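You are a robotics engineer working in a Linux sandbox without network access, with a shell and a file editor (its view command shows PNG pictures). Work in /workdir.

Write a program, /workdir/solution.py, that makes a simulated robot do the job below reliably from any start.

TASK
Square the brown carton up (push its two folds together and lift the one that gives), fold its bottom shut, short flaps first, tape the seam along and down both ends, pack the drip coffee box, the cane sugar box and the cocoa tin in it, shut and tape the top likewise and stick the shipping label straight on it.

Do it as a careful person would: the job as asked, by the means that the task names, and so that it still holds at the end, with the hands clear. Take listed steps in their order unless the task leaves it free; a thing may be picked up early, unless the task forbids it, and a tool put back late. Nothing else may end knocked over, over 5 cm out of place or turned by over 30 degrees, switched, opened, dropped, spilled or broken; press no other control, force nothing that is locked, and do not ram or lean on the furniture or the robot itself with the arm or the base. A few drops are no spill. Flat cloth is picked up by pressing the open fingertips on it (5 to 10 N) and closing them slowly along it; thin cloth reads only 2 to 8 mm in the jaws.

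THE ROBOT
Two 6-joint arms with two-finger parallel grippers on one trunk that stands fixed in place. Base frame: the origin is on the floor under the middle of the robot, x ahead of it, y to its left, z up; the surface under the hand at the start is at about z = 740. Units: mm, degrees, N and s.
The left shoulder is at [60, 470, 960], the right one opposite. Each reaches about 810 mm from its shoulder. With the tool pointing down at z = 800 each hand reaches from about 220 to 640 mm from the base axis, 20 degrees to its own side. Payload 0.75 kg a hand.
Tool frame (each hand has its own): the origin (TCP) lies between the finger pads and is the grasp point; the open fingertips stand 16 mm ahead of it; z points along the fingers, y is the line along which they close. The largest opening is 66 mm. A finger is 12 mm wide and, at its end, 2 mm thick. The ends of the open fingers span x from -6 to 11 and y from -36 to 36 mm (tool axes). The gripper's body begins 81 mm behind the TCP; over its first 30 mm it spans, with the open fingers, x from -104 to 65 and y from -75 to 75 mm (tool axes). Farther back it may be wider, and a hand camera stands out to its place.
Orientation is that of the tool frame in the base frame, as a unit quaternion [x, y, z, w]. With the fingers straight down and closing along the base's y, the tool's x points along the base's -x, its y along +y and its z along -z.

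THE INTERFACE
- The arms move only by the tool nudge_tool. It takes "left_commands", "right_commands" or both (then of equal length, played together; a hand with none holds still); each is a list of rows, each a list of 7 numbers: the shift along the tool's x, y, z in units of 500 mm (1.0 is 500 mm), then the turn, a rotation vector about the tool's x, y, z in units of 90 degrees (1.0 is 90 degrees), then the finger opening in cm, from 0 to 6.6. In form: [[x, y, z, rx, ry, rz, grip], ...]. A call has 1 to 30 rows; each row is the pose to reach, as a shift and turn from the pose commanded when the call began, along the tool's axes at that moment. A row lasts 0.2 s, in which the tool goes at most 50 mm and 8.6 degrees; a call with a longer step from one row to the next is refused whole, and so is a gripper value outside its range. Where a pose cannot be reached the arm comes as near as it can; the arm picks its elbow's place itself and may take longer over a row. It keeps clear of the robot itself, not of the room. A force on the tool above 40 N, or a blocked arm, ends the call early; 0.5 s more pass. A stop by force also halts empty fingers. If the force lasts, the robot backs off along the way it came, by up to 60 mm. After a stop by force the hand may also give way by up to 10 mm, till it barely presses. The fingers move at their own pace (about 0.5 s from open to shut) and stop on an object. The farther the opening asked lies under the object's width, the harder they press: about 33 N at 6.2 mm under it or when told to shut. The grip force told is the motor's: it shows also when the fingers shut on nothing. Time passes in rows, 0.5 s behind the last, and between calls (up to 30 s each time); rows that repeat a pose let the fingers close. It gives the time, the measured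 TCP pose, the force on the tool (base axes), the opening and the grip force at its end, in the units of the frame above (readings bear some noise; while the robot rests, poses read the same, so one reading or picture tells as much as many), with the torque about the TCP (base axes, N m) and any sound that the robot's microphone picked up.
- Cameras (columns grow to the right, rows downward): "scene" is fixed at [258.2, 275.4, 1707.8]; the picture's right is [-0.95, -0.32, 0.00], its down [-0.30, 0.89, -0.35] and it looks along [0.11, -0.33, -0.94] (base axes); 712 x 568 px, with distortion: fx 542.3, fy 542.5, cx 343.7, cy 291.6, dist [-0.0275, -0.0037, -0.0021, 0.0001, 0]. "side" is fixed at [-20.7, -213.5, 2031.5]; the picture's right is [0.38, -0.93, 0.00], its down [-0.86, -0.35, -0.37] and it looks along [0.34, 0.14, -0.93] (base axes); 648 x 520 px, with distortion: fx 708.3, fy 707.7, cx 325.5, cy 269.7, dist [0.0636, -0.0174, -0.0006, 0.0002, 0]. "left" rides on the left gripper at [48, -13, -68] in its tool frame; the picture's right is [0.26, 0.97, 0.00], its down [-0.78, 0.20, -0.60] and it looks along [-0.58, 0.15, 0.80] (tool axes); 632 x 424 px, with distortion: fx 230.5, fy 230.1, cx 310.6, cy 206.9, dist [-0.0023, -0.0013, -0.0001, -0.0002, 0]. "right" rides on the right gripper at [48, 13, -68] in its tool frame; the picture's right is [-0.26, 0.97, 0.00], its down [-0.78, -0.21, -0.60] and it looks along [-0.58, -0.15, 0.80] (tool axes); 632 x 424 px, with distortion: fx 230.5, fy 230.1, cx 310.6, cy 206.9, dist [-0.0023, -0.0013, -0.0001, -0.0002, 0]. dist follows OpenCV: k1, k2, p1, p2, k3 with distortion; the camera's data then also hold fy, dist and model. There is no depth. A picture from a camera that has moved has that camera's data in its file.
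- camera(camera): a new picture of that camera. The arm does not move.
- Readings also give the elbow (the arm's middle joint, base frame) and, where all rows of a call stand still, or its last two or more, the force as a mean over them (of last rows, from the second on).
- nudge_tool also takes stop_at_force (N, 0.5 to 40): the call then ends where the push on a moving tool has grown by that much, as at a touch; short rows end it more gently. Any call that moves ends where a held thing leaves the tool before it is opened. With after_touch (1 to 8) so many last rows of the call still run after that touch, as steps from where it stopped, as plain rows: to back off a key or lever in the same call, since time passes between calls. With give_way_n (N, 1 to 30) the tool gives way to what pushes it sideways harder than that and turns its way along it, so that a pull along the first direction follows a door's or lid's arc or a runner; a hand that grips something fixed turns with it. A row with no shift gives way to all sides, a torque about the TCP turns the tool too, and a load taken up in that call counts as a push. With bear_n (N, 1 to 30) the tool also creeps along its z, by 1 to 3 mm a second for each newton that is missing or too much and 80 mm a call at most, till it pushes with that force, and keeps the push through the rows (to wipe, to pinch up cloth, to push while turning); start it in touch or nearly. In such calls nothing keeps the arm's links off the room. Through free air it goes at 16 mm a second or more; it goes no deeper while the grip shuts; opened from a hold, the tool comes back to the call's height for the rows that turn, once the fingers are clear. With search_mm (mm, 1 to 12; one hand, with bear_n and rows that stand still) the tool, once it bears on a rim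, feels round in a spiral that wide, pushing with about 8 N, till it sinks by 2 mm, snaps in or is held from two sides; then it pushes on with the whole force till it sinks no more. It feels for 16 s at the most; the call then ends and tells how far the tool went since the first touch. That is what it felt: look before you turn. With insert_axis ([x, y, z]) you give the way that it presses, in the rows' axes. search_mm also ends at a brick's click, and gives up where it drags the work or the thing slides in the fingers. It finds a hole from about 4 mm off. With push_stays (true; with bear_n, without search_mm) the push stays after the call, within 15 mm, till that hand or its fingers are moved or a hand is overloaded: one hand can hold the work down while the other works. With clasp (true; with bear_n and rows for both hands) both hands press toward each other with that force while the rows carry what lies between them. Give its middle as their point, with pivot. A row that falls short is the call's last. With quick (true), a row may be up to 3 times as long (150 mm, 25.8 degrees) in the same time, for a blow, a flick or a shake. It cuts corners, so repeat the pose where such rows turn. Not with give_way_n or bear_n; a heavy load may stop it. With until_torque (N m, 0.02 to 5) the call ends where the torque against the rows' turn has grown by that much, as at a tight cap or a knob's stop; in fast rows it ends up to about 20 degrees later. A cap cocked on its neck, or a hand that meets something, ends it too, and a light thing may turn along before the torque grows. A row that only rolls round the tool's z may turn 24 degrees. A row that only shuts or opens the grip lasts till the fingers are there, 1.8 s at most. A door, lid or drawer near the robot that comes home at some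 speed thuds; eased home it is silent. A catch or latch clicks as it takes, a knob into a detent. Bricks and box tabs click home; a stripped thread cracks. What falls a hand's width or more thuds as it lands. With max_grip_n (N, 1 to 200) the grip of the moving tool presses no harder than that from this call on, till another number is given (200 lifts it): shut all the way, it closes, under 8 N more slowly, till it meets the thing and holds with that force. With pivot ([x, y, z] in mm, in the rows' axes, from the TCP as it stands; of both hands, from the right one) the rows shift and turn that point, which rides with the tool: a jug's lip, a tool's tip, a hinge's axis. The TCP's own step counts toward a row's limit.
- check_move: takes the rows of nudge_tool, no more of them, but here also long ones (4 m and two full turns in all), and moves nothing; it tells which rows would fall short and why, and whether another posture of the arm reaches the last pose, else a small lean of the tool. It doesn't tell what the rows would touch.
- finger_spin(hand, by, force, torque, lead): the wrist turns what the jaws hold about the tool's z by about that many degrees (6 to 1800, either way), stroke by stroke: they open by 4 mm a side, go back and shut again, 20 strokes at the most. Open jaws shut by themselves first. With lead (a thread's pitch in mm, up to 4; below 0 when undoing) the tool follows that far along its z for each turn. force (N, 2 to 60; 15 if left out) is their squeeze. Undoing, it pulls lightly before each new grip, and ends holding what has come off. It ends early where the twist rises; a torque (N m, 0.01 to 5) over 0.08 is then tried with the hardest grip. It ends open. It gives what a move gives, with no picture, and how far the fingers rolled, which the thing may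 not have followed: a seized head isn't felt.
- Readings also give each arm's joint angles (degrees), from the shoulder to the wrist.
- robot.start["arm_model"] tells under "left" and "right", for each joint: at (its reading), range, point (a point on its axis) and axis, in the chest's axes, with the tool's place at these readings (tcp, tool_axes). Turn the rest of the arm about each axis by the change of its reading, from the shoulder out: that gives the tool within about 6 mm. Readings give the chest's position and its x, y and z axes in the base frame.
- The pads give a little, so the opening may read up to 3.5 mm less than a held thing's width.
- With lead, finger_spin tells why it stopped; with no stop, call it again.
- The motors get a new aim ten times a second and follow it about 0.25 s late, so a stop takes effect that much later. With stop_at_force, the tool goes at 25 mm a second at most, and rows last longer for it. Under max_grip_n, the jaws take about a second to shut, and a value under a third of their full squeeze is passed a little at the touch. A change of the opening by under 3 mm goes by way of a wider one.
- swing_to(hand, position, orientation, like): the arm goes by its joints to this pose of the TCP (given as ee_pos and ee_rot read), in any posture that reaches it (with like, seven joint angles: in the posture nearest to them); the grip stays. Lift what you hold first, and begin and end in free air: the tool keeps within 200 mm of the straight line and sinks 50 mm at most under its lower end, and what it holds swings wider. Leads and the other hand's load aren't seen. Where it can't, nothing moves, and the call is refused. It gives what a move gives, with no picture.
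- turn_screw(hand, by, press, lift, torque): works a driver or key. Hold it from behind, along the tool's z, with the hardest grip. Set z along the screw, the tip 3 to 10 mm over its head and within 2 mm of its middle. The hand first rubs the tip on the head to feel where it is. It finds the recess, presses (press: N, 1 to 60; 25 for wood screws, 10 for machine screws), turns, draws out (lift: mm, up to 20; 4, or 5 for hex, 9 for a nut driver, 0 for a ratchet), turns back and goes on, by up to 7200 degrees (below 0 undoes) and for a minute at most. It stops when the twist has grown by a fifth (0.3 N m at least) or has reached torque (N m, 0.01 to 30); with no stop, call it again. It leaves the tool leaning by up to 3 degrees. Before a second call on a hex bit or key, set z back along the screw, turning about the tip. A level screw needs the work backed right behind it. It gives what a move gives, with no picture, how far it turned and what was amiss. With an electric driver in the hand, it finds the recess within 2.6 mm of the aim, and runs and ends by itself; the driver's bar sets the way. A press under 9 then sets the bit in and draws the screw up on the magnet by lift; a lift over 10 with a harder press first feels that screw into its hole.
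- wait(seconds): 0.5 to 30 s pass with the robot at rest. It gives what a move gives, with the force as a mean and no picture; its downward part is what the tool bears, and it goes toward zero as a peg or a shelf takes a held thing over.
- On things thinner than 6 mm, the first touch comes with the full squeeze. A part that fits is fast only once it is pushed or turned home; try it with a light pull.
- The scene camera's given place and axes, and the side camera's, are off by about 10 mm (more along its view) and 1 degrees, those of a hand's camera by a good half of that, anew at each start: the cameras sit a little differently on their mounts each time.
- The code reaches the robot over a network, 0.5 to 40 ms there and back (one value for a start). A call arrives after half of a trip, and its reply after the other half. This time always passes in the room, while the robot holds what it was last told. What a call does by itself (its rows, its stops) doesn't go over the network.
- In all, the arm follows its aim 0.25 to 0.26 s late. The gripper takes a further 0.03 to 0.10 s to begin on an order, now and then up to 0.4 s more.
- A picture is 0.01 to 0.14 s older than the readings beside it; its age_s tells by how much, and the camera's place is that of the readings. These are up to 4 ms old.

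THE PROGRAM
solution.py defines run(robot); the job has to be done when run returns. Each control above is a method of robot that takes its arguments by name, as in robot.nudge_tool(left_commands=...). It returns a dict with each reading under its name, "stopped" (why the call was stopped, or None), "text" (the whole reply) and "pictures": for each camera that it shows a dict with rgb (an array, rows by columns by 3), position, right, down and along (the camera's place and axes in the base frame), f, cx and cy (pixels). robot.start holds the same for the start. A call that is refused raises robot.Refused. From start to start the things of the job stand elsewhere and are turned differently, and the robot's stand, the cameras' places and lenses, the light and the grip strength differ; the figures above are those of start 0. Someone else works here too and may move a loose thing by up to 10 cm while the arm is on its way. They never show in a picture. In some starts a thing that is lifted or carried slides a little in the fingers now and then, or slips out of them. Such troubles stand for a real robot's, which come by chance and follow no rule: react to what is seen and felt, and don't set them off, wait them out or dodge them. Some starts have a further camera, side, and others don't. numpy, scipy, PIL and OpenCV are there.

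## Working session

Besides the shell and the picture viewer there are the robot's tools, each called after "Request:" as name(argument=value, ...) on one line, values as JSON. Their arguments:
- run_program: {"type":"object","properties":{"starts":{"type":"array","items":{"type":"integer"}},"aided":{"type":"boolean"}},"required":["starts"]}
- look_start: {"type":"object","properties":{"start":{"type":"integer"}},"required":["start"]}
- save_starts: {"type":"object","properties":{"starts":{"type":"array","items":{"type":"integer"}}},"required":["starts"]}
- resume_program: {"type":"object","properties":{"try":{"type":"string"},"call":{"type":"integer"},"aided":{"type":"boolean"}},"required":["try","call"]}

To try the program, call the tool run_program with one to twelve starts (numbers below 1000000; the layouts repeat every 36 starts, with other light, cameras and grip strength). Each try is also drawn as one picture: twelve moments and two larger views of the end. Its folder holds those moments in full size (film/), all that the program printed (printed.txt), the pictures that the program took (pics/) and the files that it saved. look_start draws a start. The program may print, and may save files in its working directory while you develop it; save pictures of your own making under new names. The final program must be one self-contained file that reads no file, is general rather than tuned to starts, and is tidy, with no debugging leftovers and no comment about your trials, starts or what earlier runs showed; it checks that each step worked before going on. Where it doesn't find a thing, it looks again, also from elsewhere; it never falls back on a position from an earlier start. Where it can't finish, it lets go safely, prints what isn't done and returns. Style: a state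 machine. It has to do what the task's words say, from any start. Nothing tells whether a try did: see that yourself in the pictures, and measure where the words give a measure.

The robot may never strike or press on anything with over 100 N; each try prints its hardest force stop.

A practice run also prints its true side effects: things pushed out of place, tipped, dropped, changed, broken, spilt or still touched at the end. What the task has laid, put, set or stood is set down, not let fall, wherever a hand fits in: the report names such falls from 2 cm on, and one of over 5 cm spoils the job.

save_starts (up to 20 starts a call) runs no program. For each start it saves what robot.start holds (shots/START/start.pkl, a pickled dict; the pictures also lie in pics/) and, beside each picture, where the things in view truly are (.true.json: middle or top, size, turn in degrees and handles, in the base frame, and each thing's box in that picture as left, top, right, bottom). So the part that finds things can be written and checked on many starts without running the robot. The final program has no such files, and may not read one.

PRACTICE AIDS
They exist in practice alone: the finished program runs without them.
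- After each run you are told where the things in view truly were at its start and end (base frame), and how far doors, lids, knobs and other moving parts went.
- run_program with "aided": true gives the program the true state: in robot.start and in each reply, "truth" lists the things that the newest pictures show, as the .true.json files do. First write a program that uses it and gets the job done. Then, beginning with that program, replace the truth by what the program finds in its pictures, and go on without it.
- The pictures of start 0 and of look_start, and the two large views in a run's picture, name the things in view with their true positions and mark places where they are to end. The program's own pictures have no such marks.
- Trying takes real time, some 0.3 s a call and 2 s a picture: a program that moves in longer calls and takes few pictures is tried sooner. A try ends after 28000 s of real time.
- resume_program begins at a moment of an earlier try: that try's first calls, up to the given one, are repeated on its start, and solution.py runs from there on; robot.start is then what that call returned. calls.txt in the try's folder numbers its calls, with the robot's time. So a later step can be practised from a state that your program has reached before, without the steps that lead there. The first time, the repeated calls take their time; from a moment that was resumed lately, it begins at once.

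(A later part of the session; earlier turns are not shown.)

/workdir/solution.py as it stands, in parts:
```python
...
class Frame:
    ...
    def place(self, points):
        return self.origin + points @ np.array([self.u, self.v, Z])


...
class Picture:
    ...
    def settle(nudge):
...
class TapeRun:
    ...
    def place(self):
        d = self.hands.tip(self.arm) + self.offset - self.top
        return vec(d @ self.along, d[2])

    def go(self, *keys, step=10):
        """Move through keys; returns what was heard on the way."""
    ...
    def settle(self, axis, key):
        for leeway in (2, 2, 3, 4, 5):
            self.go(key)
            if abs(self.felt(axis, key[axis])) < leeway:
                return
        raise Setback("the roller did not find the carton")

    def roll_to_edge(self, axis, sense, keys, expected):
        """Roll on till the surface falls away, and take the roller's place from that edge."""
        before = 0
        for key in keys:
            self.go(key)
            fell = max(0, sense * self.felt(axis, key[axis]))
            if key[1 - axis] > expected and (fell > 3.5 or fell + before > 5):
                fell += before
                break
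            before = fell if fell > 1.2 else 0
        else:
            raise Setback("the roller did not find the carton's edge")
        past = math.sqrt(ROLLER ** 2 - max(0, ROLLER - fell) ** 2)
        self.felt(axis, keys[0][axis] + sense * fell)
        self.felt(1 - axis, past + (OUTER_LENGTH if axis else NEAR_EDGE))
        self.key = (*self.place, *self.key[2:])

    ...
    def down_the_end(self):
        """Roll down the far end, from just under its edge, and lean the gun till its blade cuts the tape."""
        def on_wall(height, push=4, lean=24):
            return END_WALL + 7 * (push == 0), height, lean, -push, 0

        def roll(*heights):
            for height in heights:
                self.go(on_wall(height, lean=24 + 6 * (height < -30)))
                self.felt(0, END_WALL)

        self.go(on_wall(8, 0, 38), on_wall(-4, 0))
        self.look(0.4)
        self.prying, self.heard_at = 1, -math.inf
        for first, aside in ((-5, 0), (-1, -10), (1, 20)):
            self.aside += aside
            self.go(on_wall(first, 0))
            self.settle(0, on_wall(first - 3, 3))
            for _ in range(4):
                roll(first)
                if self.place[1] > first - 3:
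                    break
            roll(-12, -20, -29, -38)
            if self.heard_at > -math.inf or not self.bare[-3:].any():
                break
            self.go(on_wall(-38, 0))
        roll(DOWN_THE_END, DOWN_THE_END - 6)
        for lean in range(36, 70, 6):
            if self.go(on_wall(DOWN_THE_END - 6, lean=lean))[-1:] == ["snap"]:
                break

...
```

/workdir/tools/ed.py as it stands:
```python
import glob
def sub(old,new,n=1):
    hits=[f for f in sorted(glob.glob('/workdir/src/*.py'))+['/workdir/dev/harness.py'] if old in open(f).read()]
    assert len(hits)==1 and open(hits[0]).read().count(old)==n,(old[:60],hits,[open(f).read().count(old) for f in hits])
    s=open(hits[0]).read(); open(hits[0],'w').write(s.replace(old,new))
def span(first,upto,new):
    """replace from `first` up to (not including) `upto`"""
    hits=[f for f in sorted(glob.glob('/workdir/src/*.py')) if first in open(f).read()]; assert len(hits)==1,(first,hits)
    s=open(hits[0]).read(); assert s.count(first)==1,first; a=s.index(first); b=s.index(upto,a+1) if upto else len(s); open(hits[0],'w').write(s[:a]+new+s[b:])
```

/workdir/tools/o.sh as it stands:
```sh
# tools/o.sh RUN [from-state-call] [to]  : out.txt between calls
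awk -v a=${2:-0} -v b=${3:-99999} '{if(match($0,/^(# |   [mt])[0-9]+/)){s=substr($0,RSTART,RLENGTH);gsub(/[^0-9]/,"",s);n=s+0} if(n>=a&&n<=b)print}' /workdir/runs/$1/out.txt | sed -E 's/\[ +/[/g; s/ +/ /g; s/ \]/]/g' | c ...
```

```bash
cd /workdir && for r in 240 248; do n=$(grep '^# .* check_gun' runs/078_start$r/out.txt | sed -n 2p | cut -d' ' -f2); echo $r $n; W=130 tools/o.sh 078_start$r $((n-30)) $((n-8)) | grep -v '^ m'; done; grep '^# \|!!' runs/078_start245/out.txt | sed -n 8,30p | cut -c1-80
```

```text
240 549
 t519 true 104 12 v -0 psi 37 est 104 11 want 102 12 38 0 4 gap 21.2 off 0 2
 t520 true 118 2 v -2 psi 39 est 116 3 want 108 12 38 0 4 gap 21.2 off 0 3
 t521 true 128 -4 v 4 psi 24 est 128 -1 want 128 -4 24 0 0 gap 21.2 off 4 3
 fit [523] q 0.69 [0.6 -1.1 1.2 -0.1]
 t524 true 128 -4 v 4 psi 24 est 128 -1 want 128 -5 24 0 0 gap 21.2 off 4 3
 t525 true 122 -14 v -0 psi 25 est 120 -8 want 120 -8 24 -3 0 gap 21.2 off 4 3
 t526 true 120 -13 v 0 psi 25 est 123 -11 want 120 -5 24 -4 0 gap 21.6 off 5 3
 t527 true 121 -6 v 2 psi 24 est 125 -11 want 120 -5 24 -4 0 gap 22.1 rip off 3 3
 t528 true 114 6 v 2 psi 21 est 112 3 want 120 -5 24 -4 0 gap 22.0 off -2 3
 t529 true 111 7 v -0 psi 19 est 117 6 want 120 -12 24 -4 0 gap 21.7 rip off 6 3
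 t530 true 111 7 v 1 psi 20 est 122 3 want 120 -20 24 -4 0 gap 21.7 off 10 3
 t531 true 113 5 v 0 psi 19 est 123 -1 want 120 -29 24 -4 0 gap 21.7 off 8 3
 t532 true 112 6 v -2 psi 23 est 126 -7 want 120 -38 30 -4 0 gap 21.8 off 6 3
 t533 true 113 6 v -5 psi 20 est 136 -27 want 120 -48 30 -4 0 gap 23.0 off 1 3
 t534 true 113 6 v -6 psi 15 est 116 -28 want 120 -54 30 -4 0 gap 22.9 off -14 3
 t535 true 113 5 v -7 psi 21 est 124 -25 want 120 -54 36 -4 0 gap 22.8 off -10 3
 t536 true 112 7 v -9 psi 28 est 128 -23 want 120 -54 42 -4 0 gap 22.8 off -10 3
 t537 true 113 6 v -8 psi 35 est 130 -18 want 120 -54 48 -4 0 gap 22.7 off -10 3
 t538 true 112 7 v -9 psi 41 est 131 -14 want 120 -54 54 -4 0 gap 22.6 off -10 3
 t539 true 121 -26 v -12 psi 56 est 111 -28 want 120 -54 60 -4 0 gap 21.9 snap off -10 3
 t540 true 155 -32 v -25 psi 56 est 160 -40 want 160 -44 60 0 0 gap 21.8 off 0 0
248 569
 t539 true 85 13 v -3 psi 35 est 83 11 want 84 12 38 0 4 gap 21.7 off -9 5
 t540 true 92 12 v 0 psi 35 est 88 12 want 90 12 38 0 4 gap 21.7 rip off -9 5
 t541 true 97 12 v -2 psi 35 est 95 12 want 96 12 38 0 4 gap 21.7 off -9 5
 t542 true 104 12 v -3 psi 35 est 100 12 want 102 12 38 0 4 gap 21.7 off -9 5
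 t543 true 121 -4 v -9 psi 38 est 115 0 want 108 12 38 0 4 gap 21.8 off -9 5
 t544 true 130 -5 v 1 psi 23 est 130 -3 want 128 -4 24 0 0 gap 21.6 off -3 5
 fit [546] q 0.55 [-2.4 0.1 0.3 0.7]
 t547 true 130 -5 v 2 psi 23 est 129 -2 want 128 -5 24 0 0 gap 21.6 off -3 5
 t548 true 122 -14 v -1 psi 24 est 120 -11 want 120 -8 24 -3 0 gap 21.9 rip off -3 5
 t549 true 121 -14 v 1 psi 24 est 126 -18 want 120 -5 24 -4 0 gap 22.7 off -3 5
 t550 true 119 2 v 2 psi 21 est 113 5 want 120 -5 24 -4 0 gap 22.5 off -9 5
 t551 true 119 2 v 2 psi 21 est 121 3 want 120 -12 24 -4 0 gap 22.4 rip off -1 5
 t552 true 119 1 v -2 psi 20 est 121 1 want 120 -20 24 -4 0 gap 22.2 off -2 5
 t553 true 122 -20 v -7 psi 21 est 120 -15 want 120 -29 24 -4 0 gap 21.8 rip off -3 5
 t554 true 123 -49 v -7 psi 32 est 125 -47 want 120 -38 30 -4 0 gap 22.5 off -2 5
 t555 true 121 -53 v -7 psi 30 est 121 -52 want 120 -48 30 -4 0 gap 23.2 off -6 5
 t556 true 123 -55 v -7 psi 30 est 118 -50 want 120 -54 30 -4 0 gap 23.2 off -6 5
 t557 true 122 -61 v -11 psi 36 est 121 -58 want 120 -54 36 -4 0 gap 23.9 off -4 5
 t558 true 123 -62 v -10 psi 43 est 123 -57 want 120 -54 42 -4 0 gap 24.7 off -4 5
 t559 true 122 -60 v -10 psi 47 est 122 -55 want 120 -54 48 -4 0 gap 24.9 snap off -4 5
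 t560 true 159 -42 v -8 psi 48 est 162 -42 want 160 -44 48 0 0 gap 24.9 off 0 0
# 118 lay_out t=161 real=212
# 130 square t=180 real=238
!! square: stopped in row 7 (right hand): the arm was blocked (hand on something
# 147 find_carton t=204 real=270
# 155 lay_out t=213 real=283
# 166 square t=228 real=301
# 189 stand_up t=264 real=359
# 214 shut t=300 real=405
# 247 check_flaps t=372 real=499
# 256 hold t=383 real=510
# 262 tape t=390 real=519
!! tape: the roller is not where it should be
# 335 check_gun t=500 real=718
# 339 check_tape t=503 real=723
# 366 hold t=530 real=764
# 374 tape t=540 real=777
# 456 check_gun t=654 real=994
# 461 check_tape t=660 real=1001
# 489 hold t=689 real=1044
# 497 tape t=699 real=1057
# 578 check_gun t=812 real=1272
# 583 check_tape t=818 real=1278
# 598 turn_over t=834 real=1299
```

```bash
cd /workdir && grep -h 'want 120 -12 24' runs/07[0-8]_*/out.txt | awk '{print $11, $4}' | sort -n | awk '{a[$1]=a[$1]" "$2} END{for(k in a) print k": "a[k]}' | sort -n;  W=130 tools/o.sh 078_start245 296 328 | grep -v '^ m'; W=130 tools/o.sh 078_start245 412 448 | grep -v '^ m'
```

```text
-22:  -25
-21:  -21 -26 -28
-20:  -22
-19:  -19 -21 -23 -23 -24 -25
-18:  -16 -19
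-17:  -16 -18 -21 -24 -24
-16:  -16 -16 -19 -20 -20
-15:  -17 -17 -19 -19 -20 -21 -21
-14:  -15 -17 -17 -18 -18 -20 -23 -24
-13:  -12 -17 -20 -20 -22
-12:  -13 -14 -14 -14 -17 -17 -17 -18 -18 -18 -19 -19 -19 -19 -20 -20 -21
-11:  -11 -11 -13 -14 -14 -15 -15 -16 -16 -17 -17 -17 -17 -17 -17 -18 -18 -18 -18 -19 -19 -19 -20 -23
-10:  -11 -13 -14 -14 -14 -14 -14 -15 -15 -15 -15 -15 -15 -16 -16 -16 -16 -16 -17 -17 -17 -17 -18 -18 -18 -18 -18 -19 -19 -19 -19 -23
-9:  -10 -10 -12 -12 -14 -14 -14 -14 -15 -15 -15 -15 -15 -15 -16 -16 -16 -16 -16 -16 -16 -17 -17 -18 -20
-8:  -11 -12 -12 -12 -12 -12 -13 -13 -14 -14 -14 -14 -15 -15 -16 -17 -18 -18 -6
-7:  -14 -19 -6
-1:  -0 13 8
3:  2
5:  6
6:  7
 t298 true -99 29 v 3 psi 98 est -101 25 want -100 26 98 0 0 gap 21.5 off -5 -0
 t299 true -96 23 v 2 psi 98 est -100 20 want -100 19 98 0 0 gap 21.5 off -5 -0
 t300 true -95 13 v 2 psi 99 est -99 9 want -100 12 98 0 4 gap 21.5 off -5 -0
 t301 true -95 13 v 2 psi 99 est -99 9 want -100 12 98 0 4 gap 21.5 off -5 -0
 t302 true -94 12 v 3 psi 99 est -99 11 want -100 12 98 0 4 gap 21.5 off -5 3
 t303 true -71 13 v 2 psi 91 est -79 12 want -80 12 90 0 5 gap 21.5 rip off -5 4
 t304 true -53 13 v -1 psi 91 est -60 13 want -60 12 90 0 5 gap 21.5 off -5 4
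 t305 true -33 13 v 2 psi 91 est -41 12 want -40 12 90 0 5 gap 21.5 rip off -5 3
 t306 true -13 13 v -1 psi 91 est -21 12 want -20 12 90 0 5 gap 21.5 rip off -5 3
 t310 true 8 12 v 1 psi 81 est -0 13 want 0 12 79 0 5 gap 21.5 rip off -5 3
 t311 true 24 13 v 1 psi 69 est 19 13 want 20 12 69 0 5 gap 21.5 rip off -5 2
 t312 true 47 13 v -0 psi 59 est 42 12 want 40 12 58 0 5 gap 21.5 rip off -5 1
 t313 true 65 12 v 1 psi 48 est 54 16 want 60 12 48 0 5 gap 22.0 rip off -5 1
 t314 true 87 13 v 1 psi 40 est 78 12 want 78 12 38 0 5 gap 22.0 off -5 -3
 t315 true 91 13 v 1 psi 40 est 87 8 want 84 12 38 0 4 gap 21.8 rip off -5 -3
 t316 true 94 12 v 4 psi 38 est 91 11 want 90 12 38 0 4 gap 21.7 off -5 1
 t317 true 108 12 v 4 psi 24 est 126 18 want 128 -4 24 0 0 gap 22.1 off 23 -3
 fit [319] q 0.78 [-0.4 -2.1 1. -3.]
 t320 true 104 12 v -0 psi 21 est 132 0 want 128 -5 24 0 0 gap 22.1 off 23 -3
 t321 true 79 12 v 7 psi 20 est 107 0 want 120 -8 24 -3 0 gap 22.1 off 23 -3
!! tape: the roller is not where it should be
 t322 true 150 10 v 1 psi 42 est 159 2 want 160 2 45 0 0 gap 22.1 off 0 0
 t324 true -178 59 v -6 psi 128 est -171 62 want -170 60 130 0 0 gap 22.1 snap off 0 0
 t412 true -95 13 v -1 psi 98 est -100 9 want -100 12 98 0 4 gap 21.6 off -4 -0
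 t413 true -94 13 v 1 psi 99 est -100 8 want -100 12 98 0 4 gap 21.6 off -4 -0
 t414 true -95 12 v 0 psi 98 est -99 12 want -100 12 98 0 4 gap 21.6 off -4 4
 t415 true -72 13 v 2 psi 91 est -78 12 want -80 12 90 0 5 gap 21.6 rip off -4 4
 t416 true -55 12 v 2 psi 91 est -59 12 want -60 12 90 0 5 gap 21.6 off -4 4
 t417 true -34 12 v 0 psi 91 est -40 12 want -40 12 90 0 5 gap 21.6 rip off -4 4
 t418 true -15 12 v 0 psi 91 est -21 12 want -20 12 90 0 5 gap 21.6 rip off -4 4
 t422 true 7 12 v 2 psi 81 est 0 13 want 0 12 79 0 5 gap 21.6 rip off -4 4
 t423 true 26 13 v 2 psi 69 est 20 13 want 20 12 69 0 5 gap 21.6 rip off -4 3
 t424 true 46 12 v 3 psi 58 est 41 12 want 40 12 58 0 5 gap 21.6 rip off -4 3
 t425 true 66 12 v 4 psi 48 est 61 12 want 60 12 48 0 5 gap 21.6 rip off -4 2
 t426 true 81 13 v 5 psi 37 est 74 15 want 78 12 38 0 5 gap 22.0 rip off -4 3
 t427 true 91 12 v 5 psi 39 est 85 10 want 84 12 38 0 4 gap 21.9 rip off -4 -0
 t428 true 95 12 v 5 psi 39 est 90 12 want 90 12 38 0 4 gap 21.9 off -4 1
 t429 true 101 12 v 4 psi 39 est 95 12 want 96 12 38 0 4 gap 21.9 off -4 1
 t430 true 117 3 v -0 psi 40 est 106 7 want 102 12 38 0 4 gap 22.1 off -4 1
 t431 true 126 -7 v 5 psi 27 est 130 -2 want 128 -4 24 0 0 gap 22.0 off 8 1
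 fit [433] q 0.78 [0.6 -2. 1.7 -1.4]
 t434 true 120 -0 v 2 psi 24 est 128 -3 want 128 -5 24 0 0 gap 22.0 off 8 1
 t435 true 118 -1 v 2 psi 24 est 123 2 want 120 -8 24 -3 0 gap 21.8 rip off 8 1
 t436 true 119 -8 v 0 psi 25 est 122 -5 want 120 -8 24 -3 0 gap 21.8 off 5 1
 t437 true 121 -7 v 2 psi 26 est 120 -2 want 120 -5 24 -4 0 gap 21.7 off 4 1
 t438 true 120 -15 v 3 psi 26 est 120 -10 want 120 -12 24 -4 0 gap 21.7 off 5 1
 t439 true 120 -23 v 1 psi 26 est 120 -18 want 120 -20 24 -4 0 gap 21.8 off 5 1
 t440 true 121 -34 v 1 psi 27 est 125 -34 want 120 -29 24 -4 0 gap 22.2 off 5 1
 t441 true 121 -41 v 0 psi 31 est 123 -43 want 120 -38 30 -4 0 gap 22.8 off 1 1
 t442 true 121 -49 v 0 psi 31 est 119 -49 want 120 -48 30 -4 0 gap 23.2 off -1 1
 t443 true 120 -55 v 0 psi 31 est 119 -53 want 120 -54 30 -4 0 gap 23.4 off 1 1
 t444 true 120 -60 v -2 psi 38 est 123 -60 want 120 -54 36 -4 0 gap 24.4 off 2 1
 t445 true 121 -59 v -3 psi 44 est 120 -55 want 120 -54 42 -4 0 gap 24.7 off 2 1
 t446 true 121 -57 v -1 psi 49 est 122 -56 want 120 -54 48 -4 0 gap 25.0 snap off 2 1
 t447 true 162 -42 v -0 psi 49 est 161 -42 want 160 -44 48 0 0 gap 25.0 off 0 0
```

```bash
cd /workdir && grep -h -B1 'carton has been moved' runs/07[0-8]_*/out.txt | grep -v '^--' | cut -c1-100 | paste - - | sed 's/  */ /g'; W=130 tools/o.sh 078_start245 126 147 | grep -v '^ find'
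```

```text
 find [108] card q 0.99 [ 389.7 -109. -83. ] 0.1s	!! square: the carton has been moved
 find [186] card q 0.95 [343.3 3.6 -83.1 69.8] 0.1s	!! stand_up: the carton has been moved
 find [107] card q 0.93 [ 391.1 -154.9 -75.7] 0.1s	!! square: the carton has been moved
 find [160] card q 0.96 [318.3 -49. -79.5 89. ] 0.1s	!! stand_up: the carton has been moved
 find [139] card q 0.89 [361.9 38.5 -79. 67.5] 0.1s	!! stand_up: the carton has been moved
 find [175] card q 0.69 [ 346.7 -156.2 -56.8 74.4] 0.3s	!! stand_up: the carton has been moved
 find [156] card q 0.91 [324.7 33.8 -89.5 58.5] 0.1s	!! stand_up: the carton has been moved
 find [156] card q 0.79 [339.3 38.2 -83.3 89.9] 0.1s	!! stand_up: the carton has been moved
 find [187] card q 0.88 [314.5 31.6 -83.8 90.2] 0.1s	!! stand_up: the carton has been moved
 find [146] card q 0.66 [351.1 89.5 -96.3 89.6] 0.1s	!! stand_up: the carton has been moved
 find [723] card q 0.62 [333. 76.7 -58.9 -0.1 90. 90. 90. 85.6] 0.2s	!! stick_label: the carton has been moved
 find [132] card q 0.99 [ 372.5 -138.7 -78.2] 0.0s	!! square: the carton has been moved
 m126 r [383 -113 763] e[-2 2 1] F[0 0 -3] g66 
 m127 r [383 -113 840] e[-2 2 0] F[-1 -1 -2] g66 
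 = flat [401.9 -120.8 -72.7] err [-2.2 6.4 -0.1]
# 130 square t=180 real=238
 enter 130 left room 14 option [0] [52 25 100 13 35 -30]
 enter 131 right room 14 option [0] [7 28 98 35 65 -119]
 m135 l [341 64 751] e[-3 -1 -1] F[0 0 1] g0 r [462 -312 754] e[1 -1 2] F[-4 0 2] g0 
 m136 l [340 65 741] e[-5 1 -2] F[-2 2 2] g0 r [464 -312 748] e[3 0 2] F[-3 0 2] g0 
 m137 l [342 62 741] e[-2 -2 7] F[-9 12 16] g0 r [464 -313 743] e[3 -1 2] F[-4 0 2] g0 
 m138 l [342 62 741] e[-2 -2 7] F[-8 11 16] g0 r [465 -312 740] e[3 -1 4] F[-7 -1 7] g0 
 m139 l [342 62 741] e[-2 -3 7] F[-8 10 17] g0 r [465 -312 740] e[3 -1 7] F[-8 -3 13] g0 
 m140 l [343 62 741] e[-1 -2 3] F[0 -1 -1] g0 r [462 -314 743] e[0 -2 1] F[4 2 -3] g0 
 m141 l [347 58 741] e[0 2 3] F[-5 12 11] g0 r [462 -305 743] e[6 -12 2] F[6 -7 -2] g0 
 m142 l [347 58 741] e[1 -1 3] F[-4 18 4] g0 D48 r [461 -305 743] e[2 1 1] F[3 -21 2] g0 D56 
 STOP 143 in row 7 (right hand): the arm was blocked (hand on something outside); the commanded pose i
 m143 l [348 58 741] e[0 0 1] F[0 1 2] g0 r [461 -304 769] e[-1 0 0] F[0 -2 1] g0 lw=6
!! square: stopped in row 7 (right hand): the arm was blocked (hand on something outside); the commanded pose is now the measured 
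 m144 l [346 68 853] e[0 1 0] F[0 0 -2] g0 r [464 -315 880] e[-1 2 0] F[0 2 -3] g0 
# 147 find_carton t=204 real=270
```

```bash
cd /workdir && cat src/f_folding.py | sed -n 1,110p
```

```text
# ------------------------------------------------------------------------------- handling the carton

def drag_flat(hands, start, end):
    """Drag the flat carton over the table under the right hand's fingertips."""
    arm, twist, down = hands.right, wrap(end.heading - start.heading, 180), -10 * Z
    places = [start.origin, end.origin]
    if norm(end.origin - start.origin) < 4 * abs(twist):
        places.insert(1, (start.origin + end.origin) / 2 + start.v * np.sign(400 - start.origin[0] or 1) * 35)
    drags = [3 * unit(b - a) for a, b in itertools.pairwise(places)]

    def path(pitch):
        def on(k, height, push=NONE):
            heading = heading_of((start.origin + end.origin) / 2 - arm.shoulder) + twist * (k / len(drags) - 0.5)
            return arm.pose(places[k] + (TABLE + 10 + height) * Z, pitch, heading, 0, OPEN, push, LOWER_EDGE)

        last = len(drags)
        dragging = [on(k + j, 0, drag + down) for k, drag in enumerate(drags) for j in (0, 1)]
        return [on(0, 90), on(0, 12), on(0, 0, down), *dragging, on(last, 0, down), on(last, 12), on(last, 90)]

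    arm.tip = LOWER_EDGE
    poses = hands.enter(arm, [path(pitch) for pitch in (80, 65, 50, 38, 28)])
    for leg, step in ((poses[:2], 20), (poses[2:-1], 9), (poses[-1:], 20)):
        hands.move(right=leg, step=step)


def spring_open(hands, flat, arrived):
    """Push the flat carton's two folds together and lift the right one. Returns the crease that stays on the table."""
    left, right = hands.arms
    u = flat.u

    def at_folds(left_u, left_z, right_u, right_z, push=0):
        return (left.pose(flat.at(left_u, 0, left_z), 68, flat.heading, 0, 0, push * (u - Z / 5), LOWER_EDGE),
                right.pose(flat.at(right_u, 0, right_z), 58, flat.heading + 180, 0, 0, -push * u, LOWER_EDGE))

    left.tip = right.tip = LOWER_EDGE
    for arm, over, down in zip(hands.arms, at_folds(-194, 830, 200, 830), at_folds(-194, 752, 200, 752)):
        hands.enter(arm, [[over, down]])
    arrived()
    hands.move(*at_folds(-194, 752, 200, 752))
    hands.feel_down(left, right)
    low, high = hands.tip(left)[2] - 3, hands.tip(right)[2] + 1.5
    hands.move(*at_folds(-194, low, 200, high))
    hands.move(*at_folds(-186, low, 180, high), step=6)
    near, far = ((hands.tip(arm) - flat.origin) @ u for arm in hands.arms)
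    hands.move(*at_folds(near, low, far, high, 21))
    hands.move(*at_folds(near, low, far - 4, high + 24, 21), step=4)
    if (hands.tip(right) - hands.tip(left)) @ u < 335:
        raise Setback("a fingertip slipped off a fold")
    return flat.at(34, 0, low + 5.5)


def bend_over(hands, crease, heading, start):
    """With a fingertip at each fold, open the carton far past square, so that it springs back to square."""
    left, right = hands.arms
    u, most = toward(heading), 135

    def squeeze(angle, lift, left_pitch, right_pitch, push):
        (ca, sa), (cb, sb) = cos_sin(lift), cos_sin(angle - lift)
        a, b = crease + 210 * (sa * Z - ca * u), crease + 150 * (sb * Z + cb * u)
        along, outside = unit(b - a), 1 + min(angle, 90) / 30
        return (left.pose(a - outside * along, left_pitch, heading, 0, 0, push * along, UPPER_EDGE),
                right.pose(b + outside * along, right_pitch, heading + 180, 0, 0, -push * along, UPPER_EDGE))

    left.tip = right.tip = UPPER_EDGE
    there = [squeeze(t, ramp(t, (50, 0), (most, 40)), ramp(t, (15, 68), (60, 45), (most, 15)),
                     ramp(t, (30, 58), (most, 30)), ramp(t, (10, 17), (25, 12), (45, 10), (90, 5), (most, 4)))
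             for t in np.arange(start + 4, most + 1, 4)]
    back = [squeeze(t, ramp(t, (94, 0), (most, 40)), ramp(t, (100, 42), (most, 15)), 30, ramp(t, (90, 0), (most, 4)))
            for t in range(most - 4, 89, -4)]
    if start > 20:
        for arm, pose, side in zip(hands.arms, there[0], (-u, u)):
            outside = pose.pushing(NONE).shifted(20 * side + 4 * Z)
            hands.enter(arm, [[outside.shifted(90 * Z), outside]])
        hands.move(*(arm.goal.shifted(-90 * Z) for arm in hands.arms))
        hands.move(*there[0], step=6)
    for first in range(0, len(there), 5):
        hands.move(*zip(*there[first:first + 5]), step=30)
    hands.wait(5)
    hands.move(*zip(*back), step=30)
    hands.move(left.goal.pushing(NONE).shifted(25 * Z - 40 * u), right.goal.pushing(NONE).shifted(50 * u), step=10)
    hands.move(left.goal.shifted(130 * Z - 30 * u), right.goal.shifted(60 * Z + 30 * u), step=30)


def clasp_path(arm, keys, roll):
    """One hand's way while the carton is carried between the open fingertips of both. A key holds the carton's
    middle (x, y, z), its heading, how far it is turned about its length, and the hand's pitch."""
    side, held = -arm.sign, []
    for *middle, heading, turned, pitch in [keys[0], *between(keys, lambda d: max(norm(d[:3]) / 20, *abs(d[3:]) / 5))]:
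        inward, co = side * toward(heading), cos_sin(side * turned + roll)[0]
        R = pitched(heading_of(inward), 0, side * turned + roll) @ turn(pitch * co / max(co * co, 0.5) * Y)
        held.append(Pose(vec(*middle) - 111 * inward - R @ TIP, R, OPEN, 13 * inward))
    (first, into), (last, out) = ((pose.pushing(NONE), unit(pose.push)) for pose in (held[0], held[-1]))
    return [first.shifted(70 * Z - 32 * into), first.shifted(-30 * into), first, *held,
            last, last.shifted(-25 * out), last.shifted(200 * Z - 35 * out)]


def plan_clasp(hands, options):
    """Both hands' plans for the best option; an option holds the keys and the rolls that the hands may begin with."""
    return max(([hands.plan(arm, [clasp_path(arm, keys, roll) for roll in rolls]) for arm in hands.arms]
                for keys, rolls in options), key=lambda pair: min(plan.merit for plan in pair))


def clasp_and_carry(hands, plans, arrived):
    """Carry the carton by its end walls."""
    hands.left.tip = hands.right.tip = TIP
    left, right = (hands.enter(arm, [plan.path] if plan.path else []) for arm, plan in zip(hands.arms, plans))
    arrived()
    for k in (1, 2, 3):
        hands.move(left[k], right[k], step=15)
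        if max(hands.lag(arm)[2] for arm in hands.arms) > 20:
```

```bash
cd /workdir && python3 - <<'E'
exec(open('/workdir/tools/ed.py').read())
sub('''(fell > 3.5 or fell + before > 5):''','''fell > min(3.5, max(5 - before, 0.6 * before)):''')
sub('''        self.go(on_wall(8, 0, 38), on_wall(-4, 0))
''','''        def set_on(height):
            self.go(on_wall(height, 0))
            self.settle(0, on_wall(height - 3, 3))
            return self.offset

        self.go(on_wall(8, 0, 38), on_wall(-4, 0))
''')
sub('''            self.go(on_wall(first, 0))
            self.settle(0, on_wall(first - 3, 3))
            for _ in range(4):
                roll(first)
                if self.place[1] > first - 3:
                    break
            roll(-12, -20, -29, -38)
''','''            on_the_wall = set_on(first)
            for _ in range(4):
                roll(first)
                if self.place[1] > first - 3:
                    break
            roll(-12)
            if self.place[1] > -4:   # the roller has climbed onto the edge
                self.offset = on_the_wall
                self.go(on_wall(3, 0))
                set_on(-3)
            roll(-20, -29, -38)
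''')
E
cat tools/b.sh; tools/b.sh final; rm -rf dev/src_079; cp -r src dev/src_079; awk 'length>120' solution.py; wc solution.py; python3 -c "import solution"; python3 -m pyflakes solution.py 2>&1 | head; sed -n 1,60p solution.py; grep -n -i 'truth\|open(\|pickle\|imwrite\|debug\|trial\|start [0-9]' solution.py; grep -n 'print(' solution.py
```

```text
# tools/b.sh ['python settings']  -> solution.py with the harness;  tools/b.sh final -> without
cd /workdir; if [ "$1" = final ]; then cat src/*.py > solution.py; else (cat src/*.py dev/harness.py; echo "$1") > solution.py; fi; python3 -m py_compile solution.py
  2458  14603 120033 solution.py
python3.13: No module named pyflakes
"""Set up a carton, tape its bottom, pack it, tape its top and label it.

The program has four layers: geometry, the arms (Arm, Hands), vision (Picture, fit, Eyes) and the job
itself, a state machine (Job). Units are mm, degrees, N and s; places are in the base frame.
"""
import itertools
import math
import re
from collections import Counter, namedtuple

import cv2
import numpy as np
from scipy.spatial.transform import Rotation

X, Y, Z = np.eye(3)
NONE = np.zeros(3)
LEVEL = X + Y
TABLE = 740.0


class Setback(Exception):
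    """A step did not go as it should."""


# ---------------------------------------------------------------------------------------------- geometry

def vec(*values):
    return np.array(values, float)


def norm(v):
    return float(np.linalg.norm(v))


def unit(v):
    return v / norm(v)


def wrap(angle, period=360):
    return (angle + period / 2) % period - period / 2


def cos_sin(angle):
    return math.cos(math.radians(angle)), math.sin(math.radians(angle))


def toward(heading):
    return vec(*cos_sin(heading), 0)


def heading_of(v):
    return math.degrees(math.atan2(v[1], v[0]))


def turn(vector):
    """The rotation matrix of a rotation vector."""
    return cv2.Rodrigues(np.radians(vector))[0]


def turn_of(R):
1073:def spring_open(hands, flat, arrived):
2186:        crease = spring_open(self.hands, flat, self.scene.still_there)
1944:            print("Not done:", ", ".join(undone))
1950:            print(f"{self.state}: {setback}")
1983:                print("clearing the hands:", setback)
```

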